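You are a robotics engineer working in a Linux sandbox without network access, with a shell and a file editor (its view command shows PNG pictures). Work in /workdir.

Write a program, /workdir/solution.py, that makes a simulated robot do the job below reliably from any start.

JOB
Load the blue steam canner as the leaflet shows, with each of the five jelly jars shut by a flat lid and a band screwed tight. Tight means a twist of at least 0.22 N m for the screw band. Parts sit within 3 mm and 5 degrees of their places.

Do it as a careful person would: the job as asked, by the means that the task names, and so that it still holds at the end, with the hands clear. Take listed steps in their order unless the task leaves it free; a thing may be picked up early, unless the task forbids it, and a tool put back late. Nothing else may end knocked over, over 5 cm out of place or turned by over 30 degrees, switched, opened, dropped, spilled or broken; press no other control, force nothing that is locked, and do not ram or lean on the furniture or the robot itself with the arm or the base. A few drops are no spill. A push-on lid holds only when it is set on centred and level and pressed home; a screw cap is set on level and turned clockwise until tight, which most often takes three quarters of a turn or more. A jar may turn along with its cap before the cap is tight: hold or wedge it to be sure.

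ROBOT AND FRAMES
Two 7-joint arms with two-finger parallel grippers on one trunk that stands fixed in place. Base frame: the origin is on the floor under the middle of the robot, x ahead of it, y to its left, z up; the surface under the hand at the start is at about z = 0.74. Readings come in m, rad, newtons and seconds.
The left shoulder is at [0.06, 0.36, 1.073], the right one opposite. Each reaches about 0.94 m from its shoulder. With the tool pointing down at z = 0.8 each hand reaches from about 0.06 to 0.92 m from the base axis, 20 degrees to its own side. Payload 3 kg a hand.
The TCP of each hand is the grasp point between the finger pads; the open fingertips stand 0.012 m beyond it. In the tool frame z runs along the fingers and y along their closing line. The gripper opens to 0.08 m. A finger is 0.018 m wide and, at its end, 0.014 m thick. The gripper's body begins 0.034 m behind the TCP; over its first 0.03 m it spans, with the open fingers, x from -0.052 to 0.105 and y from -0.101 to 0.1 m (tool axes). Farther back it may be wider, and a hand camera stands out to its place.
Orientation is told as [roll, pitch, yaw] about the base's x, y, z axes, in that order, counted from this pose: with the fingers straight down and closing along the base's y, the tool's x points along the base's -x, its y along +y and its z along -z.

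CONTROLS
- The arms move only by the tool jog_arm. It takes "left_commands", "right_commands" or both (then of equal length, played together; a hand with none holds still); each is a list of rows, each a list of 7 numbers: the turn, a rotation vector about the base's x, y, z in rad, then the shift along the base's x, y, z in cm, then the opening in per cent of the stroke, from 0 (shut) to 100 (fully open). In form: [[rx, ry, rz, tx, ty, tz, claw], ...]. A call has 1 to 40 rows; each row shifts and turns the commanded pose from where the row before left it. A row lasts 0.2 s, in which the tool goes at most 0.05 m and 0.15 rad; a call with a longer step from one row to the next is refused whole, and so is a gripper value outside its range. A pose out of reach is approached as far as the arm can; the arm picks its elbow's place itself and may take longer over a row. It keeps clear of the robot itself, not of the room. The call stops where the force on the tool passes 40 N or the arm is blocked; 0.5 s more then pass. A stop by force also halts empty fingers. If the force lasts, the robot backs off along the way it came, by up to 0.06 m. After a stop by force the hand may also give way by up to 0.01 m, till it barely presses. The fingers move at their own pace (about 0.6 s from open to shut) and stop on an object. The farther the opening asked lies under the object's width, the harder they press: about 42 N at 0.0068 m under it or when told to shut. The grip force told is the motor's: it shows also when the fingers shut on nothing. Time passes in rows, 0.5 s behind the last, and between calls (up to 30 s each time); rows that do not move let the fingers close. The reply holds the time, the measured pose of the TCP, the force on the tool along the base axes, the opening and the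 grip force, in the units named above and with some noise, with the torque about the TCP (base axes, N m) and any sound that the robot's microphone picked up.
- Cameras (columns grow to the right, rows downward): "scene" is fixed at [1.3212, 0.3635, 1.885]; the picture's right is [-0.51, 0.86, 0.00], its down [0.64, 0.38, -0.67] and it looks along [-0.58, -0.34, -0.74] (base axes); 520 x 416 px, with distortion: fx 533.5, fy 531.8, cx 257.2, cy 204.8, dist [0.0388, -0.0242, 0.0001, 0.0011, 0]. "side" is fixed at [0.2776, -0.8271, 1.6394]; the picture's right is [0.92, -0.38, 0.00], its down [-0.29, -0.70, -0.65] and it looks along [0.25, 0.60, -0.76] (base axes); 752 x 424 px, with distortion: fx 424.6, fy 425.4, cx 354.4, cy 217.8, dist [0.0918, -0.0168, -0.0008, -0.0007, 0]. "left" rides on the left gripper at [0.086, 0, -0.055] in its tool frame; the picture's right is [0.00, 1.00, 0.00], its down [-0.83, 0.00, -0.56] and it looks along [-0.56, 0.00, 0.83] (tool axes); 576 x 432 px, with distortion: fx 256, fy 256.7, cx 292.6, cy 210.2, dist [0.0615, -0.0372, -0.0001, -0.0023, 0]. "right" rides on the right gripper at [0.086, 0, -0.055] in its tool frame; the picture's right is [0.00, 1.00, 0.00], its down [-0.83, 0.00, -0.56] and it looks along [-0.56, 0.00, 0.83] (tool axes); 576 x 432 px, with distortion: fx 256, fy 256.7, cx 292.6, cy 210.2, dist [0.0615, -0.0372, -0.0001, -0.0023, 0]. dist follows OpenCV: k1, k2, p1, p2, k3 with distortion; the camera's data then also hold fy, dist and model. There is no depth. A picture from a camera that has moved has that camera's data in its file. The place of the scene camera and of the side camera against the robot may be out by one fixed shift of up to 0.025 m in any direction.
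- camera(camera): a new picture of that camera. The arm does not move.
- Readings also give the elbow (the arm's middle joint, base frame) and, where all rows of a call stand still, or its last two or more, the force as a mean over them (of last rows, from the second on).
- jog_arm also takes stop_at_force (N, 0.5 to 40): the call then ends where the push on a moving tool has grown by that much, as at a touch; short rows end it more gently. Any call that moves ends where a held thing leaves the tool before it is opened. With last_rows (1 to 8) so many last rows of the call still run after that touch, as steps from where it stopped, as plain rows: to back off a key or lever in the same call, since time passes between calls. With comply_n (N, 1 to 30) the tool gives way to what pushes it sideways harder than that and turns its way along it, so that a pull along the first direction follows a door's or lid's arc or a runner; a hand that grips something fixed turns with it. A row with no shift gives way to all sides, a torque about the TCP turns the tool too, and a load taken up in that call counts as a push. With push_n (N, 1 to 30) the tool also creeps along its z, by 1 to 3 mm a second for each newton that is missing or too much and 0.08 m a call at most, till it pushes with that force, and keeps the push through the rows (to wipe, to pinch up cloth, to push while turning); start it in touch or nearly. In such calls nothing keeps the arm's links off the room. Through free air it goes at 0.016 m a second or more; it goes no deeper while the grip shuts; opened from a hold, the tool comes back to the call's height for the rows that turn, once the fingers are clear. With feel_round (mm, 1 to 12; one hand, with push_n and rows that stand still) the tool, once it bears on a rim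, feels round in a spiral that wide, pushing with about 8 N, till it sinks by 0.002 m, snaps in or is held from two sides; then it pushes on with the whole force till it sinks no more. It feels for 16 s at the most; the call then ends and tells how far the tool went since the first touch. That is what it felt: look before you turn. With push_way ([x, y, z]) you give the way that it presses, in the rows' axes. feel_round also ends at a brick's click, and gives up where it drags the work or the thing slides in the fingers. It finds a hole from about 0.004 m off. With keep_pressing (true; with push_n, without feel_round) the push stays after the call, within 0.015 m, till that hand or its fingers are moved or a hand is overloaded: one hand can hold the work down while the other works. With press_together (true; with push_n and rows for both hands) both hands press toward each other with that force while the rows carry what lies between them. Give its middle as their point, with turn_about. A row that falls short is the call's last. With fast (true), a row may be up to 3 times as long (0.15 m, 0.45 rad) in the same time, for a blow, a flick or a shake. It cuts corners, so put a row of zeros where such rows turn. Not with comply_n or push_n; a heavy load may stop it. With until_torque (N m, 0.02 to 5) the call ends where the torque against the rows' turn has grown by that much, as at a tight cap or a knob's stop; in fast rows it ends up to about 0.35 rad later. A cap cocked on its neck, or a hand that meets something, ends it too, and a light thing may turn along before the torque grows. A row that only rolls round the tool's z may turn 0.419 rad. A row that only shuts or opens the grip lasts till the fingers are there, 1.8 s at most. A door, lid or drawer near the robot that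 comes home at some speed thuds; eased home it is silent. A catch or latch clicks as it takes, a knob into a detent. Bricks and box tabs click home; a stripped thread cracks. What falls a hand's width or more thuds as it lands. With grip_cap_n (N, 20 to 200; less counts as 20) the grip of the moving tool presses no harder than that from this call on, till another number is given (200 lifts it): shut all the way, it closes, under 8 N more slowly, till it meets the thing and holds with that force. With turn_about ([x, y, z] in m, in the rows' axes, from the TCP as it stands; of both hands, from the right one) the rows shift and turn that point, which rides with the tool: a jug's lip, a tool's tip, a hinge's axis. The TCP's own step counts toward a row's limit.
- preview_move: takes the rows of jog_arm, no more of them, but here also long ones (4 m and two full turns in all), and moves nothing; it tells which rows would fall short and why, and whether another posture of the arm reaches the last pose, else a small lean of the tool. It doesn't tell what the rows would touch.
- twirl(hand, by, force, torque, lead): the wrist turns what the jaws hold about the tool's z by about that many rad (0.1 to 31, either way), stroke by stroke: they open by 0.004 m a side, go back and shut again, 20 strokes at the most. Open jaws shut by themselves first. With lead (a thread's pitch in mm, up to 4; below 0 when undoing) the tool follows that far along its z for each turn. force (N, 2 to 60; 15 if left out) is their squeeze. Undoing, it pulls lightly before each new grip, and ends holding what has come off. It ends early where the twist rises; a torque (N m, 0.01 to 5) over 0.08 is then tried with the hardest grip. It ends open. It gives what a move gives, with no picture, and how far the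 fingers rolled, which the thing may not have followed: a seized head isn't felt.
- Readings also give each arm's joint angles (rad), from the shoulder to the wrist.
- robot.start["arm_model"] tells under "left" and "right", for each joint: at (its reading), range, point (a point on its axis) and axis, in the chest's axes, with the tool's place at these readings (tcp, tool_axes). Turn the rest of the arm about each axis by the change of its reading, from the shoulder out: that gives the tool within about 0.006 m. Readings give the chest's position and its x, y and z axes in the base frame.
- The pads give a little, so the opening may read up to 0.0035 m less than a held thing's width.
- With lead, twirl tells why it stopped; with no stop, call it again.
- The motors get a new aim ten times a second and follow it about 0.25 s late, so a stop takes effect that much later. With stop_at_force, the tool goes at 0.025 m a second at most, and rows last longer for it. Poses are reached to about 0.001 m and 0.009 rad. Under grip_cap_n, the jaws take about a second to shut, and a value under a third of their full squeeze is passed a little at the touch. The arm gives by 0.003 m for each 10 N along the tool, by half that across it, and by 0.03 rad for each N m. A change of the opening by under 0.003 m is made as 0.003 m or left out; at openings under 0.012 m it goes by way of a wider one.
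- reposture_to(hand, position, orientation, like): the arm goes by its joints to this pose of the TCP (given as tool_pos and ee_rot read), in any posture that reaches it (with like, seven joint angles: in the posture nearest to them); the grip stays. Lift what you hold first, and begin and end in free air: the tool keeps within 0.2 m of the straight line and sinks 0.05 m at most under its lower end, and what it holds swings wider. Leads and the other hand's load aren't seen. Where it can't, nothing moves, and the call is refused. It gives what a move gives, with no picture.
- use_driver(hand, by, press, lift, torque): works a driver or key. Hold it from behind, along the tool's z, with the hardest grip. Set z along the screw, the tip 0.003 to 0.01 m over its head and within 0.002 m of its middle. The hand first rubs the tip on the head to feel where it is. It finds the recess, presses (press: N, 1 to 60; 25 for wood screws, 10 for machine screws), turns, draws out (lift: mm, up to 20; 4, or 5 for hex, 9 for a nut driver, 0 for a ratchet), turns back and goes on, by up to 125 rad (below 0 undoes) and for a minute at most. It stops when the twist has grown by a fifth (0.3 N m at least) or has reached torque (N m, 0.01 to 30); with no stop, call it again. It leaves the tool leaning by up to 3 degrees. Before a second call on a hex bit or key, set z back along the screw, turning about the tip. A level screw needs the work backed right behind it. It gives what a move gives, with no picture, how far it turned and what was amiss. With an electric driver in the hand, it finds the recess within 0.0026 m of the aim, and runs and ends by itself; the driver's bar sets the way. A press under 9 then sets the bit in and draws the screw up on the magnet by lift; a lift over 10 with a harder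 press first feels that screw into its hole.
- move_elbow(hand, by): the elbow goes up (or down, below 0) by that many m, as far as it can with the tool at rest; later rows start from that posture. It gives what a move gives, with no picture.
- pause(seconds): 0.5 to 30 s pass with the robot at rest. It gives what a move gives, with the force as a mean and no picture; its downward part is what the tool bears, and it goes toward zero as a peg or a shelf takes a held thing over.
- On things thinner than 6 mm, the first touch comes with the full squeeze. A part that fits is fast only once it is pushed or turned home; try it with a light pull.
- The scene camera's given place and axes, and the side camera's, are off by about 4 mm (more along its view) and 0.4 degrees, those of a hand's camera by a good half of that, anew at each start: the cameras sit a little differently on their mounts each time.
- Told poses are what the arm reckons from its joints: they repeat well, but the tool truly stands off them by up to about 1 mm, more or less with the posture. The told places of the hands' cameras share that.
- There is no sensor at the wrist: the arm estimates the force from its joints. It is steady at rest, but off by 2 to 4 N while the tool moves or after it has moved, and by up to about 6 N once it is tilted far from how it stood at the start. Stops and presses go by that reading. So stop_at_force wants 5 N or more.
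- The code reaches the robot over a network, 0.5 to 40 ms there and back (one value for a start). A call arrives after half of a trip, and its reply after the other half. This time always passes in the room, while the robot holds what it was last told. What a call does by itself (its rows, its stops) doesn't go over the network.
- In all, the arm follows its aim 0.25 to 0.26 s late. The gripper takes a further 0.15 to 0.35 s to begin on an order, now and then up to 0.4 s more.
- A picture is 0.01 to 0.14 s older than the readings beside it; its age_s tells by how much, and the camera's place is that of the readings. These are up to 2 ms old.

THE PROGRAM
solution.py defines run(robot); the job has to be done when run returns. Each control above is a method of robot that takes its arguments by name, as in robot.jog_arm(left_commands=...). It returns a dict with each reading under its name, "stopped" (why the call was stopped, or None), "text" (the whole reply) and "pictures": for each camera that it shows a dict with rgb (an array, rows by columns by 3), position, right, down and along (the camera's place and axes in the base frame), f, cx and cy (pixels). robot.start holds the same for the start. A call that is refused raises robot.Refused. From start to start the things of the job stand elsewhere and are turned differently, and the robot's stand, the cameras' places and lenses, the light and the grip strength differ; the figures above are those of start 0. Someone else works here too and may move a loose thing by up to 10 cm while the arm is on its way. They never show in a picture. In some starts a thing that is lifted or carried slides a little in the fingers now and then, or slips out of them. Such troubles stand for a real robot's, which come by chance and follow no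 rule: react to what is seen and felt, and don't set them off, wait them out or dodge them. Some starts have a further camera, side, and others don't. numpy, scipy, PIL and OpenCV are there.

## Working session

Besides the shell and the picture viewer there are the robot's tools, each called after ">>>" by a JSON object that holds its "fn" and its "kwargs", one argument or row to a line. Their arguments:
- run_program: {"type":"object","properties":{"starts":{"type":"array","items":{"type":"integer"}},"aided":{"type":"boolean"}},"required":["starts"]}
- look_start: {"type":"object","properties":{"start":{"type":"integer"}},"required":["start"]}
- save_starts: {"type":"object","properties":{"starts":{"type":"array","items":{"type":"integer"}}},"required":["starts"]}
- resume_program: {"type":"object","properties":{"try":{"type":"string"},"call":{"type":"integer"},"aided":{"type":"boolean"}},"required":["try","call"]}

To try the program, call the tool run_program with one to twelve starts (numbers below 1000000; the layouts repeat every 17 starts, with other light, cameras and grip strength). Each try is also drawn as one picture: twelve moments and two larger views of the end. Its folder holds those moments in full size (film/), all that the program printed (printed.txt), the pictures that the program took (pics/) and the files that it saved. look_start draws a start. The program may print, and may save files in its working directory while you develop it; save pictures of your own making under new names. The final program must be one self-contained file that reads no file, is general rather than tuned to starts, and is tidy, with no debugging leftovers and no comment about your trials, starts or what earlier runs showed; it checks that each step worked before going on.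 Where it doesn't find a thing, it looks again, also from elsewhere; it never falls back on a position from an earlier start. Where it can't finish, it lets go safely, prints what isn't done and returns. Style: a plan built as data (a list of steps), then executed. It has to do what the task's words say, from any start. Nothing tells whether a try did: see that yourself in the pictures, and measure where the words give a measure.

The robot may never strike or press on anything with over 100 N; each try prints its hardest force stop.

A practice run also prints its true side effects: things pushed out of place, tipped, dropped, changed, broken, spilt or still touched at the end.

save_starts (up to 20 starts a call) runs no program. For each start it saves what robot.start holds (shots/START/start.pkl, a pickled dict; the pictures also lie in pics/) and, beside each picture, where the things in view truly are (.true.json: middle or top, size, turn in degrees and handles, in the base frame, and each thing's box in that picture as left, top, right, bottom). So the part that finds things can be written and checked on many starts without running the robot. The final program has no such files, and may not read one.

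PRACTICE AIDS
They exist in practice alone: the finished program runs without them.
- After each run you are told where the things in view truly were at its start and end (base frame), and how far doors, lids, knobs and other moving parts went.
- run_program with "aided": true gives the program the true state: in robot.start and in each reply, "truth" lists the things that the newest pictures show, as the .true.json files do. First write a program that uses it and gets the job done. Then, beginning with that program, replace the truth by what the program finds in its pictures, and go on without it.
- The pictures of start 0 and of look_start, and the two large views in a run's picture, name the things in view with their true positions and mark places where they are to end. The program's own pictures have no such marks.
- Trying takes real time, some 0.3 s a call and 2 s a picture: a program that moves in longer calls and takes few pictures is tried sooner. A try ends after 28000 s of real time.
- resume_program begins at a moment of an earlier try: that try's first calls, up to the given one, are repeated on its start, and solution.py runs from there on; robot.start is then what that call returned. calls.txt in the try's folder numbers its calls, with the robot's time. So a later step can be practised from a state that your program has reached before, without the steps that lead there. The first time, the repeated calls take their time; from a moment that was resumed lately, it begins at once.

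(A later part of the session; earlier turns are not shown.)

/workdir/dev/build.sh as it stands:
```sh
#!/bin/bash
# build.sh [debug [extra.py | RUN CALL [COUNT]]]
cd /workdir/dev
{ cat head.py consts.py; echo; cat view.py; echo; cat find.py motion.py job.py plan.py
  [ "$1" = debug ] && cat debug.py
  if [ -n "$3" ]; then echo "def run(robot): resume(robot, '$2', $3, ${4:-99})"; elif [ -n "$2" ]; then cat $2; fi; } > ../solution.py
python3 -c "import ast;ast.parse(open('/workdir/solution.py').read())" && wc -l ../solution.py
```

```bash
cd /workdir; grep -v find_loose runs/071_start505/log.txt | cut -c1-200
```

```text
 104.9 STEP #4 find the parts
 129.2    cpu 10.1
 129.2 STEP #18 check the right camera
 157.3 #25 locate rack [ 0.9088 -0.6   ] moved [0.7 2. ] fit 0.27 err [ 3.8 -1. ] z0.740 tilt 0
 157.3 #25 locate rack [ 0.9098 -0.5977] moved [1.7 4.3] fit 0.30 err [4.8 1.3] z0.740 tilt 0
 157.3 #25 locate rack [ 0.9072 -0.5981] moved [-0.8  3.9] fit 0.33 err [2.2 0.9] z0.740 tilt 0
 157.3 #25 calibrate_camera [right] ->  [ 0.1 -0.9  5. ] [-0.18  0.08  0.05] yaw 145.9 true [0.905, -0.599] z0.740 yaw 164 tilt 0
 157.3    cpu 2.5
 157.3 STEP #25 rack into the pan
 164.1 #27 locate pan [ 0.7596 -0.1386] moved [-0.4  3.4] fit 0.44 err [-0.4  1.4] z0.740 tilt 0
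 169.2 #29 locate pan [ 0.7603 -0.1386] moved [0.2 3.4] fit 0.41 err [0.3 1.4] z0.740 tilt 0
 174.2 #31 locate pan [ 0.7599 -0.139 ] moved [-0.1  3. ] fit 0.42 err [-0.1  1. ] z0.740 tilt 0
 174.2 #31 sight_round [right pan [ 0.76  -0.142  0.74 ]] -> [ 0.7599 -0.1387  0.74  ] 
 174.2 #31 choose [right [[ 0.9054 -0.5979  0.796 ]] [ 0.7599 -0.1387  0.8   ] 0.0400 0.9800] -> [0 A(2.83,-0.63) A(1.68,-0.63)] 
 183.0 #33 locate rack [ 0.9066 -0.5975] moved [1.2 0.4] fit 0.68 err [1.6 1.5] z0.740 tilt 0
 184.4 #35 locate rack [ 0.9058 -0.5976] moved [-0.8 -0.1] fit 0.58 err [0.8 1.4] z0.740 tilt 0
 190.8 #40 grasp [right rack [ 0.9058 -0.5976  0.796 ] 0.0215] ->  at [ 0.9059 -0.5979  0.7959] w 0.0216 true [0.905, -0.599] z0.740 yaw 164 tilt 0
 196.9 #43 slide rack 0.0 true [ 0.3 -0.3  0.3] tilt 0
 206.8    #47 right jog_arm {'stop_at_force': 6} [ 0.7596 -0.1391  0.7997] yaw 1.67 F [ 0.6 -0.9 -2.9] T [0.2  0.1  0.08] w 0.0216 stopped in row 29 (right hand): the force on the tool changed by as m
 206.8 #47 lower rack -> [ 0.7599 -0.1387  0.744 ] at [ 0.7596 -0.1391  0.7997] left -0.2 true [0.76, -0.14] z0.744 yaw 98 tilt 0
 210.6 #51 locate rack [ 0.7594 -0.1395] moved [-0.5 -0.8] fit 0.59 err [-0.6  0.5] z0.744 tilt 0
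 210.6    cpu 0.7
 219.0 PRINT #55 resumed: True 
```

```bash
cd /workdir; dev/build.sh && awk 'length>120{print FILENAME": "FNR": "length}' solution.py; cp solution.py dev/final_v4.py; dev/build.sh debug
```

```text
1546 ../solution.py
1664 ../solution.py
```

>>> {"fn": "run_program", "kwargs": {
  "starts": [600,601,602,603,604,605,606,607,608,609,610,611]
}}

```text
start 600: the program ran to its end; ended at 1858 s after 1129 calls; force stops 0; side effects: none; picture: runs/072_start600/film.png
truly, at the start (base frame, m): canner pan middle [0.76, -0.04, 0.759], turned -90.0 degrees; jar rack middle [0.781, -0.363, 0.771], turned -91.0 degrees; small jelly jar middle [0.603, 0.401, 0.769], turned 143.0 degrees; flat sealing lid middle [0.561, -0.147, 0.76], turned -89.0 degrees; small jelly jar middle [0.587, 0.291, 0.769], turned 118.0 degrees; flat sealing lid middle [0.562, -0.21, 0.76], turned -89.0 degrees; small jelly jar middle [0.644, 0.142, 0.769], turned -40.0 degrees; flat sealing lid middle [0.563, -0.273, 0.76], turned -89.0 degrees; small jelly jar middle [0.594, 0.023, 0.769], turned 96.0 degrees; flat sealing lid middle [0.565, -0.336, 0.76], turned -89.0 degrees; small jelly jar middle [0.784, 0.157, 0.769], turned 162.0 degrees; flat sealing lid middle [0.566, -0.399, 0.76], turned -89.0 degrees; glass canner dome middle [0.826, 0.329, 0.787], turned 82.0 degrees; dial thermometer middle [0.898, -0.253, 0.763], turned 107.0 degrees; screw band middle [0.648, -0.189, 0.746], turned -83.0 degrees; screw band middle [0.645, -0.26, 0.746], turned -90.0 degrees
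truly, at the end (base frame, m): canner pan middle [0.76, -0.04, 0.759], turned -90.0 degrees; jar rack middle [0.761, -0.04, 0.775], turned -160.0 degrees; small jelly jar middle [0.701, -0.041, 0.784], turned 175.0 degrees; flat sealing lid middle [0.743, -0.097, 0.813], turned 142.0 degrees; small jelly jar middle [0.743, -0.097, 0.784], turned -22.0 degrees; flat sealing lid middle [0.701, -0.041, 0.813], turned 169.0 degrees; small jelly jar middle [0.81, -0.073, 0.784], turned -144.0 degrees; flat sealing lid middle [0.808, -0.001, 0.813], turned -39.0 degrees; small jelly jar middle [0.741, 0.018, 0.784], turned -104.0 degrees; flat sealing lid middle [0.81, -0.072, 0.813], turned -39.0 degrees; small jelly jar middle [0.808, -0.002, 0.784], turned 1.0 degrees; flat sealing lid middle [0.741, 0.018, 0.813], turned -99.0 degrees; glass canner dome middle [0.761, -0.04, 0.815], turned 100.0 degrees; dial thermometer middle [0.762, -0.039, 0.849], turned 113.0 degrees; screw band middle [0.743, -0.097, 0.81], turned 15.0 degrees; screw band middle [0.81, -0.073, 0.81], turned 28.0 degrees
thermometer into the dome: the thermometer isn't properly between the fingers
The canner is loaded.

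start 601: the program ran to its end; ended at 1862 s after 1040 calls; force stops 0; side effects: none; picture: runs/072_start601/film.png
truly, at the start (base frame, m): canner pan middle [0.81, -0.09, 0.759], turned -90.0 degrees; jar rack middle [0.86, -0.406, 0.771], turned -90.0 degrees; small jelly jar middle [0.656, 0.282, 0.769], turned 86.0 degrees; flat sealing lid middle [0.609, -0.244, 0.76], turned -89.0 degrees; small jelly jar middle [0.561, 0.099, 0.769], turned -2.0 degrees; flat sealing lid middle [0.61, -0.307, 0.76], turned -89.0 degrees; small jelly jar middle [0.655, 0.118, 0.769], turned 115.0 degrees; flat sealing lid middle [0.611, -0.37, 0.76], turned -89.0 degrees; small jelly jar middle [0.617, -0.043, 0.769], turned -10.0 degrees; flat sealing lid middle [0.611, -0.433, 0.76], turned -89.0 degrees; small jelly jar middle [0.843, 0.101, 0.769], turned 150.0 degrees; flat sealing lid middle [0.612, -0.496, 0.76], turned -89.0 degrees; glass canner dome middle [0.876, 0.301, 0.787], turned 23.0 degrees; dial thermometer middle [0.92, -0.306, 0.768], turned 61.0 degrees; screw band middle [0.636, -0.139, 0.746], turned -109.0 degrees; screw band middle [0.701, -0.281, 0.746], turned -110.0 degrees
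truly, at the end (base frame, m): canner pan middle [0.811, -0.089, 0.759], turned -90.0 degrees; jar rack middle [0.81, -0.089, 0.775], turned 144.0 degrees; small jelly jar middle [0.868, -0.108, 0.784], turned 60.0 degrees; flat sealing lid middle [0.752, -0.106, 0.813], turned 144.0 degrees; small jelly jar middle [0.809, -0.149, 0.784], turned 179.0 degrees; flat sealing lid middle [0.846, -0.04, 0.813], turned -10.0 degrees; small jelly jar middle [0.846, -0.04, 0.784], turned 37.0 degrees; flat sealing lid middle [0.809, -0.149, 0.813], turned 43.0 degrees; small jelly jar middle [0.752, -0.107, 0.784], turned 174.0 degrees; flat sealing lid middle [0.869, -0.108, 0.813], turned 107.0 degrees; small jelly jar middle [0.776, -0.04, 0.784], turned 33.0 degrees; flat sealing lid middle [0.776, -0.04, 0.813], turned 46.0 degrees; glass canner dome middle [0.813, -0.09, 0.815], turned 42.0 degrees; dial thermometer middle [0.813, -0.09, 0.849], turned -102.0 degrees; screw band middle [0.776, -0.04, 0.81], turned -110.0 degrees; screw band middle [0.846, -0.04, 0.81], turned 6.0 degrees
band 2 tight: the right arm was stopped in row 5 (right hand): the held thing left the tool; the commanded pose is now the measured one
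The canner is loaded.

start 602: the program ran to its end; ended at 1472 s after 877 calls; force stops 0; side effects: none; picture: runs/072_start602/film.png
truly, at the start (base frame, m): canner pan middle [0.658, 0.021, 0.759], turned -93.0 degrees; jar rack middle [0.709, -0.357, 0.771], turned -82.0 degrees; small jelly jar middle [0.487, 0.479, 0.769], turned 40.0 degrees; flat sealing lid middle [0.471, -0.117, 0.76], turned -93.0 degrees; small jelly jar middle [0.508, 0.388, 0.769], turned -94.0 degrees; flat sealing lid middle [0.468, -0.18, 0.76], turned -93.0 degrees; small jelly jar middle [0.485, 0.269, 0.769], turned -158.0 degrees; flat sealing lid middle [0.465, -0.243, 0.76], turned -93.0 degrees; small jelly jar middle [0.472, 0.077, 0.769], turned -87.0 degrees; flat sealing lid middle [0.462, -0.306, 0.76], turned -93.0 degrees; small jelly jar middle [0.598, 0.192, 0.769], turned -2.0 degrees; flat sealing lid middle [0.459, -0.369, 0.76], turned -93.0 degrees; glass canner dome middle [0.837, 0.324, 0.787], turned 173.0 degrees; dial thermometer middle [0.779, -0.264, 0.763], turned 82.0 degrees; screw band middle [0.545, -0.13, 0.746], turned -90.0 degrees; screw band middle [0.545, -0.21, 0.746], turned -90.0 degrees
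truly, at the end (base frame, m): canner pan middle [0.658, 0.021, 0.759], turned -93.0 degrees; jar rack middle [0.658, 0.022, 0.775], turned -53.0 degrees; small jelly jar middle [0.678, -0.036, 0.784], turned -69.0 degrees; flat sealing lid middle [0.676, 0.08, 0.813], turned -118.0 degrees; small jelly jar middle [0.718, 0.023, 0.784], turned -125.0 degrees; flat sealing lid middle [0.611, -0.015, 0.813], turned 129.0 degrees; small jelly jar middle [0.609, 0.057, 0.784], turned 146.0 degrees; flat sealing lid middle [0.678, -0.036, 0.813], turned -136.0 degrees; small jelly jar middle [0.676, 0.08, 0.784], turned -112.0 degrees; flat sealing lid middle [0.608, 0.056, 0.813], turned -120.0 degrees; small jelly jar middle [0.61, -0.015, 0.784], turned -42.0 degrees; flat sealing lid middle [0.718, 0.023, 0.813], turned 164.0 degrees; glass canner dome middle [0.659, 0.02, 0.815], turned 149.0 degrees; dial thermometer middle [0.66, 0.02, 0.849], turned -103.0 degrees; screw band middle [0.61, -0.015, 0.81], turned -93.0 degrees; screw band middle [0.609, 0.057, 0.81], turned -77.0 degrees
The canner is loaded.

start 603: the program ran to its end; ended at 1795 s after 1151 calls; force stops 0; side effects: none; picture: runs/072_start603/film.png
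truly, at the start (base frame, m): canner pan middle [0.71, -0.09, 0.759], turned -90.0 degrees; jar rack middle [0.758, -0.427, 0.771], turned -90.0 degrees; small jelly jar middle [0.551, 0.333, 0.769], turned 127.0 degrees; flat sealing lid middle [0.515, -0.247, 0.76], turned -92.0 degrees; small jelly jar middle [0.528, 0.246, 0.769], turned -71.0 degrees; flat sealing lid middle [0.514, -0.31, 0.76], turned -92.0 degrees; small jelly jar middle [0.554, 0.158, 0.769], turned 36.0 degrees; flat sealing lid middle [0.512, -0.372, 0.76], turned -92.0 degrees; small jelly jar middle [0.501, -0.027, 0.769], turned -81.0 degrees; flat sealing lid middle [0.51, -0.435, 0.76], turned -92.0 degrees; small jelly jar middle [0.721, 0.073, 0.769], turned 145.0 degrees; flat sealing lid middle [0.509, -0.498, 0.76], turned -92.0 degrees; glass canner dome middle [0.806, 0.285, 0.787], turned 150.0 degrees; dial thermometer middle [0.848, -0.283, 0.763], turned 148.0 degrees; screw band middle [0.595, -0.23, 0.746], turned -90.0 degrees; screw band middle [0.592, -0.306, 0.746], turned -87.0 degrees
truly, at the end (base frame, m): canner pan middle [0.71, -0.09, 0.759], turned -90.0 degrees; jar rack middle [0.711, -0.089, 0.775], turned -36.0 degrees; small jelly jar middle [0.745, -0.138, 0.784], turned -79.0 degrees; flat sealing lid middle [0.711, -0.028, 0.813], turned 151.0 degrees; small jelly jar middle [0.711, -0.029, 0.784], turned -176.0 degrees; flat sealing lid middle [0.675, -0.137, 0.813], turned 143.0 degrees; small jelly jar middle [0.675, -0.137, 0.784], turned -112.0 degrees; flat sealing lid middle [0.745, -0.138, 0.813], turned 58.0 degrees; small jelly jar middle [0.653, -0.071, 0.784], turned -78.0 degrees; flat sealing lid middle [0.653, -0.071, 0.813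], turned 95.0 degrees; small jelly jar middle [0.767, -0.071, 0.784], turned -107.0 degrees; flat sealing lid middle [0.767, -0.071, 0.813], turned 104.0 degrees; glass canner dome middle [0.709, -0.091, 0.815], turned 144.0 degrees; dial thermometer middle [0.71, -0.091, 0.849], turned 37.0 degrees; screw band middle [0.745, -0.138, 0.81], turned 97.0 degrees; screw band middle [0.653, -0.071, 0.81], turned -108.0 degrees
The canner is loaded.

start 604: the program ran to its end; ended at 1870 s after 1116 calls; force stops 0; side effects: none; picture: runs/072_start604/film.png
truly, at the start (base frame, m): canner pan middle [0.748, 0.064, 0.759], turned -93.0 degrees; jar rack middle [0.753, -0.354, 0.771], turned -173.0 degrees; small jelly jar middle [0.653, 0.488, 0.769], turned -62.0 degrees; flat sealing lid middle [0.504, -0.055, 0.76], turned -87.0 degrees; small jelly jar middle [0.669, 0.378, 0.769], turned -86.0 degrees; flat sealing lid middle [0.506, -0.118, 0.76], turned -87.0 degrees; small jelly jar middle [0.536, 0.387, 0.769], turned 24.0 degrees; flat sealing lid middle [0.509, -0.181, 0.76], turned -87.0 degrees; small jelly jar middle [0.511, 0.194, 0.769], turned -52.0 degrees; flat sealing lid middle [0.512, -0.244, 0.76], turned -87.0 degrees; small jelly jar middle [0.615, 0.238, 0.769], turned -88.0 degrees; flat sealing lid middle [0.515, -0.307, 0.76], turned -87.0 degrees; glass canner dome middle [0.852, 0.404, 0.787], turned 19.0 degrees; dial thermometer middle [0.793, -0.218, 0.763], turned 178.0 degrees; screw band middle [0.588, -0.058, 0.746], turned -89.0 degrees; screw band middle [0.594, -0.166, 0.746], turned -107.0 degrees
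truly, at the end (base frame, m): canner pan middle [0.749, 0.065, 0.759], turned -93.0 degrees; jar rack middle [0.749, 0.065, 0.775], turned 144.0 degrees; small jelly jar middle [0.715, 0.113, 0.784], turned -110.0 degrees; flat sealing lid middle [0.693, 0.046, 0.813], turned 153.0 degrees; small jelly jar middle [0.693, 0.046, 0.784], turned 102.0 degrees; flat sealing lid middle [0.784, 0.115, 0.813], turned 7.0 degrees; small jelly jar middle [0.749, 0.005, 0.784], turned -58.0 degrees; flat sealing lid middle [0.808, 0.047, 0.813], turned -74.0 degrees; small jelly jar middle [0.808, 0.047, 0.784], turned 127.0 degrees; flat sealing lid middle [0.749, 0.004, 0.813], turned -38.0 degrees; small jelly jar middle [0.784, 0.114, 0.784], turned 176.0 degrees; flat sealing lid middle [0.714, 0.113, 0.813], turned 96.0 degrees; glass canner dome middle [0.75, 0.064, 0.815], turned -5.0 degrees; dial thermometer middle [0.75, 0.064, 0.849], turned 170.0 degrees; screw band middle [0.749, 0.005, 0.81], turned -94.0 degrees; screw band middle [0.715, 0.113, 0.81], turned 107.0 degrees
band 5 on its jar: the band isn't where it was
The canner is loaded.

start 605: the program ran to its end; ended at 1548 s after 893 calls; force stops 0; side effects: none; picture: runs/072_start605/film.png
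truly, at the start (base frame, m): canner pan middle [0.613, -0.033, 0.759], turned -88.0 degrees; jar rack middle [0.72, -0.455, 0.771], turned -76.0 degrees; small jelly jar middle [0.461, 0.397, 0.769], turned -19.0 degrees; flat sealing lid middle [0.408, -0.162, 0.76], turned -93.0 degrees; small jelly jar middle [0.457, 0.314, 0.769], turned 116.0 degrees; flat sealing lid middle [0.405, -0.225, 0.76], turned -93.0 degrees; small jelly jar middle [0.468, 0.217, 0.769], turned -97.0 degrees; flat sealing lid middle [0.401, -0.288, 0.76], turned -93.0 degrees; small jelly jar middle [0.44, 0.023, 0.769], turned 175.0 degrees; flat sealing lid middle [0.398, -0.351, 0.76], turned -93.0 degrees; small jelly jar middle [0.631, 0.136, 0.769], turned -73.0 degrees; flat sealing lid middle [0.394, -0.413, 0.76], turned -93.0 degrees; glass canner dome middle [0.648, 0.322, 0.787], turned -106.0 degrees; dial thermometer middle [0.727, -0.341, 0.763], turned 88.0 degrees; screw band middle [0.497, -0.192, 0.746], turned -91.0 degrees; screw band middle [0.495, -0.26, 0.746], turned -90.0 degrees
truly, at the end (base frame, m): canner pan middle [0.613, -0.033, 0.759], turned -88.0 degrees; jar rack middle [0.614, -0.031, 0.775], turned -36.0 degrees; small jelly jar middle [0.671, -0.013, 0.784], turned -133.0 degrees; flat sealing lid middle [0.614, 0.031, 0.813], turned 53.0 degrees; small jelly jar middle [0.614, 0.03, 0.784], turned -134.0 degrees; flat sealing lid middle [0.65, -0.08, 0.813], turned 61.0 degrees; small jelly jar middle [0.65, -0.08, 0.784], turned 27.0 degrees; flat sealing lid middle [0.579, -0.078, 0.813], turned -90.0 degrees; small jelly jar middle [0.579, -0.078, 0.784], turned 90.0 degrees; flat sealing lid middle [0.556, -0.012, 0.813], turned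 -91.0 degrees; small jelly jar middle [0.556, -0.013, 0.784], turned -108.0 degrees; flat sealing lid middle [0.671, -0.013, 0.813], turned 148.0 degrees; glass canner dome middle [0.612, -0.032, 0.815], turned -136.0 degrees; dial thermometer middle [0.612, -0.032, 0.849], turned -113.0 degrees; screw band middle [0.579, -0.078, 0.81], turned -113.0 degrees; screw band middle [0.614, 0.03, 0.81], turned 72.0 degrees
The canner is loaded.

start 606: the program ran to its end; ended at 1656 s after 1005 calls; force stops 0; side effects: none; picture: runs/072_start606/film.png
truly, at the start (base frame, m): canner pan middle [0.68, 0.057, 0.759], turned -87.0 degrees; jar rack middle [0.715, -0.284, 0.771], turned -86.0 degrees; small jelly jar middle [0.477, 0.345, 0.769], turned 76.0 degrees; flat sealing lid middle [0.473, -0.094, 0.76], turned -90.0 degrees; small jelly jar middle [0.578, 0.404, 0.769], turned -101.0 degrees; flat sealing lid middle [0.473, -0.157, 0.76], turned -90.0 degrees; small jelly jar middle [0.571, 0.332, 0.769], turned 1.0 degrees; flat sealing lid middle [0.473, -0.22, 0.76], turned -90.0 degrees; small jelly jar middle [0.491, 0.144, 0.769], turned -133.0 degrees; flat sealing lid middle [0.473, -0.283, 0.76], turned -90.0 degrees; small jelly jar middle [0.682, 0.244, 0.769], turned 86.0 degrees; flat sealing lid middle [0.473, -0.346, 0.76], turned -90.0 degrees; glass canner dome middle [0.788, 0.462, 0.787], turned 74.0 degrees; dial thermometer middle [0.754, -0.044, 0.763], turned -47.0 degrees; screw band middle [0.507, 0.053, 0.746], turned 176.0 degrees; screw band middle [0.548, -0.167, 0.746], turned -95.0 degrees
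truly, at the end (base frame, m): canner pan middle [0.68, 0.057, 0.759], turned -87.0 degrees; jar rack middle [0.681, 0.058, 0.775], turned -103.0 degrees; small jelly jar middle [0.651, 0.006, 0.784], turned -29.0 degrees; flat sealing lid middle [0.675, 0.119, 0.813], turned -126.0 degrees; small jelly jar middle [0.621, 0.072, 0.784], turned -157.0 degrees; flat sealing lid middle [0.721, 0.012, 0.813], turned 85.0 degrees; small jelly jar middle [0.737, 0.082, 0.784], turned -137.0 degrees; flat sealing lid middle [0.736, 0.082, 0.813], turned 125.0 degrees; small jelly jar middle [0.721, 0.013, 0.784], turned -4.0 degrees; flat sealing lid middle [0.621, 0.072, 0.813], turned 139.0 degrees; small jelly jar middle [0.675, 0.118, 0.784], turned 27.0 degrees; flat sealing lid middle [0.65, 0.007, 0.813], turned -152.0 degrees; glass canner dome middle [0.681, 0.059, 0.815], turned 37.0 degrees; dial thermometer middle [0.681, 0.059, 0.849], turned 97.0 degrees; screw band middle [0.675, 0.118, 0.81], turned 167.0 degrees; screw band middle [0.721, 0.013, 0.81], turned 143.0 degrees
band 1 on its jar: the band isn't where it was
The canner is loaded.

start 607: the program ran to its end; ended at 1702 s after 1015 calls; force stops 0; side effects: none; picture: runs/072_start607/film.png
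truly, at the start (base frame, m): canner pan middle [0.76, -0.14, 0.759], turned -90.0 degrees; jar rack middle [0.871, -0.56, 0.771], turned 162.0 degrees; small jelly jar middle [0.557, 0.311, 0.769], turned 179.0 degrees; flat sealing lid middle [0.543, -0.207, 0.76], turned -89.0 degrees; small jelly jar middle [0.573, 0.181, 0.769], turned -62.0 degrees; flat sealing lid middle [0.544, -0.27, 0.76], turned -89.0 degrees; small jelly jar middle [0.685, 0.014, 0.769], turned -88.0 degrees; flat sealing lid middle [0.546, -0.333, 0.76], turned -89.0 degrees; small jelly jar middle [0.564, -0.054, 0.769], turned -78.0 degrees; flat sealing lid middle [0.547, -0.396, 0.76], turned -89.0 degrees; small jelly jar middle [0.814, 0.014, 0.769], turned -176.0 degrees; flat sealing lid middle [0.548, -0.459, 0.76], turned -89.0 degrees; glass canner dome middle [0.814, 0.219, 0.787], turned -162.0 degrees; dial thermometer middle [0.743, -0.394, 0.763], turned 43.0 degrees; screw band middle [0.631, -0.289, 0.746], turned -95.0 degrees; screw band middle [0.645, -0.36, 0.746], turned -90.0 degrees
truly, at the end (base frame, m): canner pan middle [0.76, -0.14, 0.759], turned -90.0 degrees; jar rack middle [0.761, -0.139, 0.775], turned 5.0 degrees; small jelly jar middle [0.821, -0.152, 0.784], turned 175.0 degrees; flat sealing lid middle [0.767, -0.198, 0.813], turned -132.0 degrees; small jelly jar middle [0.706, -0.163, 0.784], turned -94.0 degrees; flat sealing lid middle [0.723, -0.094, 0.813], turned -114.0 degrees; small jelly jar middle [0.793, -0.088, 0.784], turned 144.0 degrees; flat sealing lid middle [0.706, -0.163, 0.813], turned 137.0 degrees; small jelly jar middle [0.767, -0.198, 0.784], turned 59.0 degrees; flat sealing lid middle [0.821, -0.152, 0.813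], turned 29.0 degrees; small jelly jar middle [0.722, -0.094, 0.784], turned 126.0 degrees; flat sealing lid middle [0.793, -0.088, 0.813], turned -67.0 degrees; glass canner dome middle [0.762, -0.141, 0.815], turned -143.0 degrees; dial thermometer middle [0.762, -0.142, 0.849], turned 157.0 degrees; screw band middle [0.722, -0.094, 0.81], turned -96.0 degrees; screw band middle [0.767, -0.198, 0.81], turned -67.0 degrees
band 4 tight: the right arm was stopped in row 4 (right hand): the held thing left the tool; the commanded pose is now the measured one
The canner is loaded.

start 608: the program ran to its end; ended at 1663 s after 979 calls; force stops 0; side effects: none; picture: runs/072_start608/film.png
truly, at the start (base frame, m): canner pan middle [0.591, -0.089, 0.759], turned -90.0 degrees; jar rack middle [0.699, -0.524, 0.771], turned 89.0 degrees; small jelly jar middle [0.422, 0.346, 0.769], turned 20.0 degrees; flat sealing lid middle [0.398, -0.224, 0.76], turned -86.0 degrees; small jelly jar middle [0.43, 0.238, 0.769], turned -150.0 degrees; flat sealing lid middle [0.402, -0.286, 0.76], turned -86.0 degrees; small jelly jar middle [0.402, 0.152, 0.769], turned -85.0 degrees; flat sealing lid middle [0.407, -0.349, 0.76], turned -86.0 degrees; small jelly jar middle [0.407, -0.073, 0.769], turned -86.0 degrees; flat sealing lid middle [0.411, -0.412, 0.76], turned -86.0 degrees; small jelly jar middle [0.631, 0.117, 0.769], turned -1.0 degrees; flat sealing lid middle [0.416, -0.475, 0.76], turned -86.0 degrees; glass canner dome middle [0.634, 0.315, 0.787], turned 161.0 degrees; dial thermometer middle [0.767, -0.162, 0.752], turned 3.0 degrees; screw band middle [0.495, -0.23, 0.746], turned -90.0 degrees; screw band middle [0.577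, -0.346, 0.746], turned -120.0 degrees
truly, at the end (base frame, m): canner pan middle [0.591, -0.089, 0.759], turned -90.0 degrees; jar rack middle [0.593, -0.088, 0.775], turned 131.0 degrees; small jelly jar middle [0.579, -0.145, 0.784], turned -86.0 degrees; flat sealing lid middle [0.639, -0.048, 0.813], turned 54.0 degrees; small jelly jar middle [0.533, -0.093, 0.784], turned -155.0 degrees; flat sealing lid middle [0.58, -0.146, 0.813], turned -144.0 degrees; small jelly jar middle [0.639, -0.048, 0.784], turned 104.0 degrees; flat sealing lid middle [0.569, -0.031, 0.813], turned -100.0 degrees; small jelly jar middle [0.645, -0.12, 0.784], turned -153.0 degrees; flat sealing lid middle [0.534, -0.093, 0.813], turned -123.0 degrees; small jelly jar middle [0.569, -0.032, 0.784], turned -44.0 degrees; flat sealing lid middle [0.645, -0.12, 0.813], turned -117.0 degrees; glass canner dome middle [0.593, -0.088, 0.815], turned 125.0 degrees; dial thermometer middle [0.593, -0.088, 0.849], turned 61.0 degrees; screw band middle [0.579, -0.145, 0.81], turned -91.0 degrees; screw band middle [0.645, -0.12, 0.81], turned -136.0 degrees
thermometer into the dome: the thermometer lay too closely hemmed in and is moved
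The canner is loaded.

start 609: the program ran to its end; ended at 2574 s after 1283 calls; force stops 0; side effects: none; picture: runs/072_start609/film.png
truly, at the start (base frame, m): canner pan middle [0.752, -0.041, 0.759], turned -94.0 degrees; jar rack middle [0.768, -0.485, 0.771], turned 62.0 degrees; small jelly jar middle [0.522, 0.449, 0.769], turned -102.0 degrees; flat sealing lid middle [0.508, -0.198, 0.76], turned -92.0 degrees; small jelly jar middle [0.645, 0.244, 0.769], turned -165.0 degrees; flat sealing lid middle [0.506, -0.261, 0.76], turned -92.0 degrees; small jelly jar middle [0.521, 0.215, 0.769], turned 76.0 degrees; flat sealing lid middle [0.503, -0.324, 0.76], turned -92.0 degrees; small jelly jar middle [0.54, 0.017, 0.769], turned 178.0 degrees; flat sealing lid middle [0.501, -0.387, 0.76], turned -92.0 degrees; small jelly jar middle [0.595, 0.13, 0.769], turned -104.0 degrees; flat sealing lid middle [0.499, -0.45, 0.76], turned -92.0 degrees; glass canner dome middle [0.907, 0.315, 0.787], turned -28.0 degrees; dial thermometer middle [0.891, -0.309, 0.763], turned 133.0 degrees; screw band middle [0.526, -0.113, 0.746], turned -65.0 degrees; screw band middle [0.592, -0.221, 0.746], turned 100.0 degrees
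truly, at the end (base frame, m): 
band 3 tight: the right arm was stopped in row 3 (right hand): the held thing left the tool; the commanded pose is now the measured one
band 3 tight: the right arm was stopped in row 9 (right hand): the held thing left the tool; the commanded pose is now the measured one
band 3 tight: the shut jar isn't where it was
band 3 tight: the shut jar isn't where it was
band 3 tight: the shut jar isn't where it was
band 3 tight: the shut jar isn't where it was
band 3 tight: the shut jar isn't where it was
band 3 tight: the shut jar isn't where it was
band 3 tight: the shut jar isn't where it was
band 3 tight: the shut jar isn't where it was
band 3 tight: the shut jar isn't where it was
band 3 tight: the shut jar isn't where it was
band 3 tight: the shut jar isn't where it was
band 3 tight: the shut jar isn't where it was
band 3 tight: the shut jar isn't where it was
band 3 tight: the shut jar isn't where it was
Not done: band 3 tight, band 4 on its jar, band 4 screwed down, band 4 tight, band 5 on its jar, band 5 screwed down, band 5 tight, rack in the pan's

start 610: the program ran to its end; ended at 1726 s after 1063 calls; force stops 0; side effects: none; picture: runs/072_start610/film.png
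truly, at the start (base frame, m): canner pan middle [0.694, 0.02, 0.759], turned -90.0 degrees; jar rack middle [0.767, -0.353, 0.771], turned -94.0 degrees; small jelly jar middle [0.634, 0.388, 0.769], turned -103.0 degrees; flat sealing lid middle [0.521, -0.145, 0.76], turned -91.0 degrees; small jelly jar middle [0.533, 0.44, 0.769], turned -13.0 degrees; flat sealing lid middle [0.52, -0.208, 0.76], turned -91.0 degrees; small jelly jar middle [0.613, 0.298, 0.769], turned -24.0 degrees; flat sealing lid middle [0.518, -0.271, 0.76], turned -91.0 degrees; small jelly jar middle [0.51, 0.168, 0.769], turned -70.0 degrees; flat sealing lid middle [0.517, -0.334, 0.76], turned -91.0 degrees; small jelly jar middle [0.597, 0.207, 0.769], turned -158.0 degrees; flat sealing lid middle [0.515, -0.397, 0.76], turned -91.0 degrees; glass canner dome middle [0.872, 0.387, 0.787], turned -70.0 degrees; dial thermometer middle [0.56, -0.044, 0.763], turned 154.0 degrees; screw band middle [0.595, -0.13, 0.746], turned -90.0 degrees; screw band middle [0.595, -0.21, 0.746], turned -90.0 degrees
truly, at the end (base frame, m): canner pan middle [0.695, 0.021, 0.759], turned -90.0 degrees; jar rack middle [0.696, 0.023, 0.775], turned -115.0 degrees; small jelly jar middle [0.655, -0.02, 0.784], turned 111.0 degrees; flat sealing lid middle [0.655, -0.021, 0.813], turned 174.0 degrees; small jelly jar middle [0.724, -0.029, 0.784], turned -61.0 degrees; flat sealing lid middle [0.724, -0.029, 0.813], turned -77.0 degrees; small jelly jar middle [0.755, 0.035, 0.784], turned -136.0 degrees; flat sealing lid middle [0.755, 0.035, 0.813], turned 0.0 degrees; small jelly jar middle [0.64, 0.049, 0.784], turned -148.0 degrees; flat sealing lid middle [0.641, 0.049, 0.813], turned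 88.0 degrees; small jelly jar middle [0.703, 0.083, 0.784], turned 151.0 degrees; flat sealing lid middle [0.703, 0.084, 0.813], turned 167.0 degrees; glass canner dome middle [0.695, 0.022, 0.815], turned -124.0 degrees; dial thermometer middle [0.695, 0.022, 0.849], turned 164.0 degrees; screw band middle [0.703, 0.083, 0.81], turned -48.0 degrees; screw band middle [0.655, -0.02, 0.81], turned -153.0 degrees
band 5 on its jar: the hand met something on its way to the band
band 5 on its jar: the hand met something on its way to the band
The canner is loaded.

start 611: the program ran to its end; ended at 1959 s after 1367 calls; force stops 0; side effects: none; picture: runs/072_start611/film.png
truly, at the start (base frame, m): canner pan middle [0.583, -0.022, 0.759], turned -88.0 degrees; jar rack middle [0.653, -0.452, 0.771], turned 178.0 degrees; small jelly jar middle [0.539, 0.27, 0.769], turned 28.0 degrees; flat sealing lid middle [0.401, -0.131, 0.76], turned -89.0 degrees; small jelly jar middle [0.411, 0.297, 0.769], turned -147.0 degrees; flat sealing lid middle [0.402, -0.194, 0.76], turned -89.0 degrees; small jelly jar middle [0.407, 0.165, 0.769], turned -88.0 degrees; flat sealing lid middle [0.404, -0.257, 0.76], turned -89.0 degrees; small jelly jar middle [0.395, -0.022, 0.769], turned 62.0 degrees; flat sealing lid middle [0.405, -0.32, 0.76], turned -89.0 degrees; small jelly jar middle [0.639, 0.156, 0.769], turned -93.0 degrees; flat sealing lid middle [0.406, -0.383, 0.76], turned -89.0 degrees; glass canner dome middle [0.717, 0.355, 0.787], turned -15.0 degrees; dial thermometer middle [0.739, -0.298, 0.763], turned -176.0 degrees; screw band middle [0.495, -0.18, 0.746], turned -90.0 degrees; screw band middle [0.512, -0.248, 0.746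], turned -90.0 degrees
truly, at the end (base frame, m): canner pan middle [0.583, -0.022, 0.759], turned -88.0 degrees; jar rack middle [0.583, -0.021, 0.775], turned -138.0 degrees; small jelly jar middle [0.542, 0.024, 0.784], turned -23.0 degrees; flat sealing lid middle [0.614, 0.032, 0.813], turned -167.0 degrees; small jelly jar middle [0.614, 0.032, 0.784], turned 108.0 degrees; flat sealing lid middle [0.542, 0.025, 0.813], turned -99.0 degrees; small jelly jar middle [0.529, -0.045, 0.784], turned -146.0 degrees; flat sealing lid middle [0.59, -0.081, 0.813], turned -128.0 degrees; small jelly jar middle [0.59, -0.082, 0.784], turned 18.0 degrees; flat sealing lid middle [0.529, -0.045, 0.813], turned 105.0 degrees; small jelly jar middle [0.642, -0.033, 0.784], turned -143.0 degrees; flat sealing lid middle [0.642, -0.033, 0.813], turned 120.0 degrees; glass canner dome middle [0.582, -0.021, 0.815], turned -52.0 degrees; dial thermometer middle [0.582, -0.021, 0.849], turned 90.0 degrees; screw band middle [0.642, -0.033, 0.81], turned -125.0 degrees; screw band middle [0.542, 0.024, 0.81], turned -94.0 degrees
The canner is loaded.
```

```bash
cd /workdir; grep -v "find_loose.* 0\]" runs/072_start609/log.txt | grep -A75 "STEP.*band 3 tight" | cut -c1-210
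```

```text
 909.8 STEP #529 band 3 tight
 909.8 #529 choose [right [[ 0.7187 -0.0912  0.818 ]] [ 0.7187 -0.0912  0.818 ] 0.0580 0.0000] -> [0 A(0.94,-0.00) A(0.94,-0.00)] 
 914.7 #531 locate shut jar [ 0.7197 -0.0904] moved [1.  0.9] fit 0.55 
 916.1 #533 locate shut jar [ 0.7199 -0.0903] moved [0.1 0.1] fit 0.68 
 922.7 #538 grasp [right band [ 0.7199 -0.0903  0.818 ] 0.0500] ->  at [ 0.7194 -0.09    0.8176] w 0.0508 
 925.5    #540 right jog_arm {} [ 0.7197 -0.091   0.96  ] yaw 0.94 F [0.  1.2 0.8] T [-0.23  0.07  0.22] w 0.0408 stopped in row 3 (right hand): the held thing left the tool; the commanded pose is now the measu
 925.5 PRINT #540 band 3 tight: the right arm was stopped in row 3 (right hand): the held thing left the tool; the commanded pose is now the measured one 
 957.1 #559 find_loose [dome 1] -> [[0.9063 0.3141 0.74  ]] 
 957.1 #559 find_loose [band 2] -> [[ 0.6283 -0.2979  0.74  ] [ 0.5903 -0.2219  0.74  ]] 
 957.1 #559 find_loose [shut jar 1] -> [[0.8503 0.0241 0.74  ]] 
 957.1 #559 find_loose [block 1] -> [[ 0.7723 -0.2159  0.74  ]] 
 968.4 #562 locate shut jar [ 0.7176 -0.0899] moved [-2.2  0.4] fit 0.63 
 972.2 #564 locate shut jar [ 0.7175 -0.0901] moved [-2.4  0.2] fit 0.55 
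 976.0 #566 locate shut jar [ 0.7179 -0.0901] moved [-2.   0.3] fit 0.58 
 976.0 #567 locate shut jar [ 0.7179 -0.0899] moved [-1.9  0.4] fit 0.58 
 976.0 #567 choose [right [[ 0.7179 -0.0899  0.818 ]] [ 0.7179 -0.0899  0.818 ] 0.0580 0.0000] -> [0 A(0.94,-0.00) A(0.94,-0.00)] 
 979.9 #569 locate shut jar [ 0.7181 -0.0901] moved [ 0.1 -0.1] fit 0.56 
 981.3 #571 locate shut jar [ 0.7179 -0.09  ] moved [-0.2  0.1] fit 0.66 
 987.6 #576 grasp [right band [ 0.7179 -0.09    0.818 ] 0.0500] ->  at [ 0.7181 -0.0904  0.8185] w 0.0505 
 991.4    #578 right jog_arm {} [ 0.5867 -0.0041  0.9672] yaw 1.55 F [ 0.2  0.2 -0.9] T [0.01 0.13 0.01] w 0.0000 stopped in row 9 (right hand): the held thing left the tool; the commanded pose is now the measu
 991.4    SOUND ['heard: thud, thud']
 991.4 PRINT #578 band 3 tight: the right arm was stopped in row 9 (right hand): the held thing left the tool; the commanded pose is now the measured one 
1024.2 #597 find_loose [dome 1] -> [[0.9063 0.3141 0.74  ]] 
1024.2 #597 find_loose [band 2] -> [[ 0.6283 -0.2979  0.74  ] [ 0.5923 -0.2219  0.74  ]] 
1024.2 #597 find_loose [shut jar 1] -> [[ 0.5643 -0.0299  0.74  ]] 
1024.2 #597 find_loose [block 1] -> [[ 0.7723 -0.2159  0.74  ]] 
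1035.8 #600 locate shut jar NONE near [ 0.7179 -0.09    0.755 ] 
1039.6 #602 locate shut jar NONE near [ 0.7179 -0.09    0.755 ] 
1043.4 #604 locate shut jar NONE near [ 0.7179 -0.09    0.755 ] 
1043.4 #605 choose [right [[ 0.5643 -0.0299  0.79  ]] [ 0.7179 -0.09    0.805 ] 0.0620 0.2000] -> [0 A(1.15,0.07) A(0.94,0.07)] 
1047.8 #607 locate shut jar NONE near [ 0.5643 -0.0299  0.74  ] 
1052.4 #609 locate shut jar NONE near [ 0.5643 -0.0299  0.74  ] 
1059.0 #611 locate shut jar NONE near [ 0.5643 -0.0299  0.74  ] 
1077.5 #619 find_body shut jar 0.42 [ 0.559  -0.0252  0.771 ] tilt 2.4 
1077.5 #619 grip_across [right [ 0.5596 -0.0259  0.792 ] [ 0.0246 -0.0334  0.9991] 0.0590 _] -> A(0.63,-0.00) 
1090.4 #624 grasp [right shut jar [ 0.5596 -0.0259  0.792 ] 0.0510] ->  at [ 0.5595 -0.0264  0.7917] w 0.0515 
1091.9 #625 set_aside [right shut jar 0.0500 0.0000] ->  [[0.5723 0.105  0.79  ] A(0.02,-0.00)]
1091.9 PRINT #625 band 3 tight: the shut jar isn't where it was 
1103.6    #629 right jog_arm {'stop_at_force': 7} [0.5721 0.1053 0.7919] yaw 0.03 F [0.6 0.4 0.4] T [-0.08  0.21  0.04] w 0.0515 stopped in row 29 (right hand): the force on the tool changed by as much as was a
1112.8    #633 right reposture [ 0.42 -0.42  1.05] [-0.1 -0.5 -0.1  2.7 -0.1  1.  -0.1] 
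1136.2 #647 find_loose [dome 1] -> [[0.9083 0.3141 0.74  ]] 
1136.2 #647 find_loose [band 2] -> [[ 0.6283 -0.2979  0.74  ] [ 0.5923 -0.2219  0.74  ]] 
1136.2 #647 find_loose [shut jar 1] -> [[0.5803 0.1081 0.74  ]] 
1136.2 #647 find_loose [block 1] -> [[ 0.7723 -0.2159  0.74  ]] 
1148.0 #650 locate shut jar NONE near [ 0.7179 -0.09    0.755 ] 
1151.8 #652 locate shut jar NONE near [ 0.7179 -0.09    0.755 ] 
1155.6 #654 locate shut jar NONE near [ 0.7179 -0.09    0.755 ] 
1155.6 #655 choose [right [[0.5803 0.1081 0.79  ]] [ 0.7179 -0.09    0.805 ] 0.0620 0.2000] -> [0 A(1.47,0.07) A(0.94,0.07)] 
1160.3 #657 locate shut jar NONE near [0.5803 0.1081 0.74  ] 
1164.5 #659 locate shut jar NONE near [0.5803 0.1081 0.74  ] 
1171.1 #661 locate shut jar NONE near [0.5803 0.1081 0.74  ] 
1189.5 #669 find_body shut jar 0.40 [0.5723 0.1051 0.7712] tilt 3.0 
1189.5 #669 grip_across [right [0.5734 0.105  0.7922] [ 0.0517 -0.0018  0.9987] 0.0590 _] -> A(1.54,-0.00) 
1203.8 #674 grasp [right shut jar [0.5734 0.105  0.7922] 0.0510] ->  at [0.5737 0.106  0.7916] w 0.0517 
1205.3 #675 set_aside [right shut jar 0.0500 0.0000] ->  [[0.5723 0.105  0.79  ] A(0.02,-0.00)]
1205.3 PRINT #675 band 3 tight: the shut jar isn't where it was 
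1218.0    #679 right jog_arm {'stop_at_force': 7} [0.572  0.1047 0.7916] yaw 0.03 F [-0.4  0.3 -0.6] T [-0.09 -0.05  0.11] w 0.0517 stopped in row 28 (right hand): the force on the tool changed by as much as wa
1248.8 #696 find_loose [dome 1] -> [[0.9063 0.3141 0.74  ]] 
1248.8 #696 find_loose [band 2] -> [[ 0.6283 -0.2979  0.74  ] [ 0.5923 -0.2219  0.74  ]] 
1248.8 #696 find_loose [shut jar 1] -> [[0.5803 0.1061 0.74  ]] 
1248.8 #696 find_loose [block 1] -> [[ 0.7723 -0.2159  0.74  ]] 
1260.2 #699 locate shut jar NONE near [ 0.7179 -0.09    0.755 ] 
1264.1 #701 locate shut jar NONE near [ 0.7179 -0.09    0.755 ] 
1267.9 #703 locate shut jar NONE near [ 0.7179 -0.09    0.755 ] 
1267.9 #704 choose [right [[0.5803 0.1061 0.79  ]] [ 0.7179 -0.09    0.805 ] 0.0620 0.2000] -> [0 A(1.47,0.07) A(0.94,0.07)] 
1272.6 #706 locate shut jar NONE near [0.5803 0.1061 0.74  ] 
1276.8 #708 locate shut jar NONE near [0.5803 0.1061 0.74  ] 
1283.5 #710 locate shut jar NONE near [0.5803 0.1061 0.74  ] 
1301.9 #718 find_body shut jar 0.41 [0.5713 0.1048 0.771 ] tilt 2.9 
1301.9 #718 grip_across [right [0.5721 0.1042 0.792 ] [ 0.0379 -0.0325  0.9988] 0.0590 _] -> A(0.86,-0.00) 
1315.1 #723 grasp [right shut jar [0.5721 0.1042 0.792 ] 0.0510] ->  at [0.572  0.1042 0.7924] w 0.0515 
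1316.5 #724 set_aside [right shut jar 0.0500 0.0000] ->  [[0.5723 0.105  0.79  ] A(0.02,-0.00)]
1316.5 PRINT #724 band 3 tight: the shut jar isn't where it was 
1328.4    #728 right jog_arm {'stop_at_force': 7} [0.5722 0.1052 0.7924] yaw 0.03 F [ 0.  -0.2  0.3] T [0.08 0.1  0.11] w 0.0515 stopped in row 28 (right hand): the force on the tool changed by as much as was a
1338.0    #732 right reposture [ 0.42 -0.42  1.05] [-0.1 -0.5 -0.1  2.7 -0.1  1.  -0.1] 
1362.0 #746 find_loose [dome 1] -> [[0.9063 0.3141 0.74  ]] 
```

View /workdir/runs/072_start609/film.png

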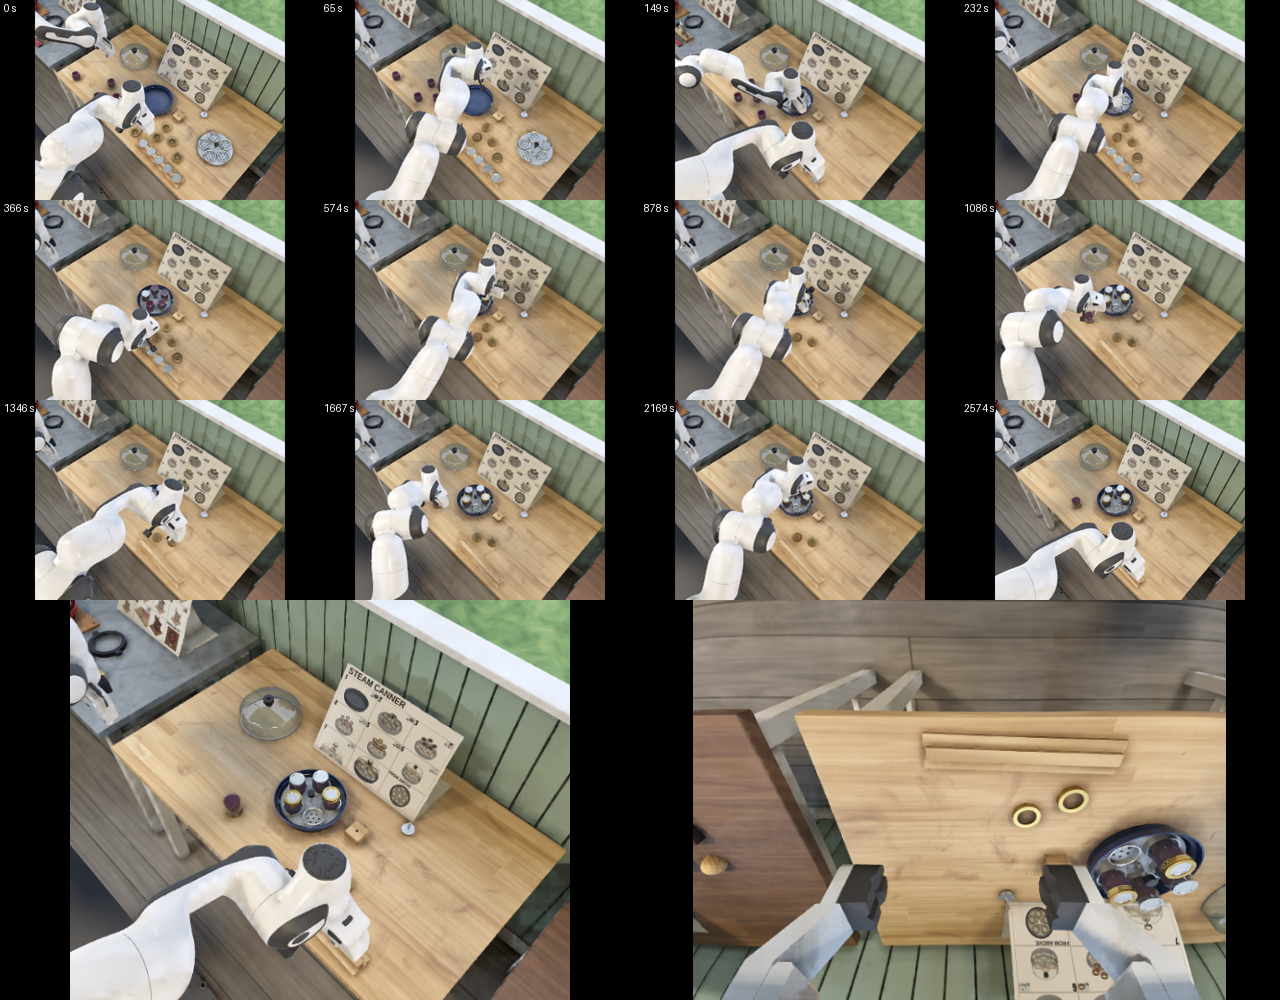

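```bash
cd /workdir; for d in runs/072_start*; do echo -n "$(basename $d | cut -c10-) "; grep -h "sight_round" $d/log.txt | sed 's/.*sight_round \[\(l\|r\)[a-z]* \([a-z]*\) .*-> \[ *\([-0-9.]*\) *\([-0-9.]*\).*/\1 \2 \3 \4 |/' | tr '\n' ' '; echo; done
```

```text
600 r pan 0.7607 -0.0393 | r pan 0.7605 -0.0395 | r knob 0.7631 -0.0393 | r knob 0.7623 -0.0373 | r knob 0.7628 -0.0386 | l pan 0.7606 -0.04 | 
601 r pan 0.8101 -0.0894 | r pan 0.8111 -0.0888 | r knob 0.8117 -0.0888 | r knob 0.8096 -0.0888 | l pan 0.8103 -0.088 | 
602 r pan 0.6587 0.0206 | r pan 0.6584 0.0205 | r knob 0.6613 0.0207 | r knob 0.6583 0.0215 | l pan 0.6584 0.0204 | 
603 r pan 0.7094 -0.0907 | r pan 0.7102 -0.0898 | r knob 0.7099 -0.0899 | l pan 0.711 -0.0898 | 
604 r pan 0.7483 0.0649 | r pan 0.7483 0.0653 | r knob 0.7471 0.0665 | r knob 0.7489 0.0675 | r knob 0.7483 0.0667 | l pan 0.7491 0.0652 | 
605 r pan 0.6125 -0.0334 | r pan 0.613 -0.0317 | r knob 0.6131 -0.0316 | l pan 0.6131 -0.0326 | 
606 r pan 0.6802 0.0575 | r pan 0.6796 0.0573 | r knob 0.6802 0.0588 | r knob 0.6795 0.0584 | l pan 0.6804 0.0571 | 
607 r pan 0.761 -0.1401 | r pan 0.7615 -0.14 | r knob 0.7612 -0.1395 | l pan 0.7609 -0.14 | 
608 r pan 0.5911 -0.089 | r pan 0.5917 -0.0886 | r knob 0.5911 -0.0906 | r knob 0.593 -0.0873 | r knob 0.5924 -0.0872 | l pan 0.5904 -0.0896 | 
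609 r pan 0.7523 -0.0419 | 
610 r pan 0.695 0.0204 | r pan 0.6948 0.022 | r knob 0.6964 0.0213 | r knob 0.6959 0.0228 | r knob 0.6967 0.0226 | l pan 0.6955 0.0203 | 
611 r pan 0.5833 -0.0221 | r pan 0.5824 -0.0204 | r knob 0.5826 -0.0228 | r knob 0.5839 -0.0207 | r knob 0.584 -0.0209 | l pan 0.5829 -0.0221 | 
```

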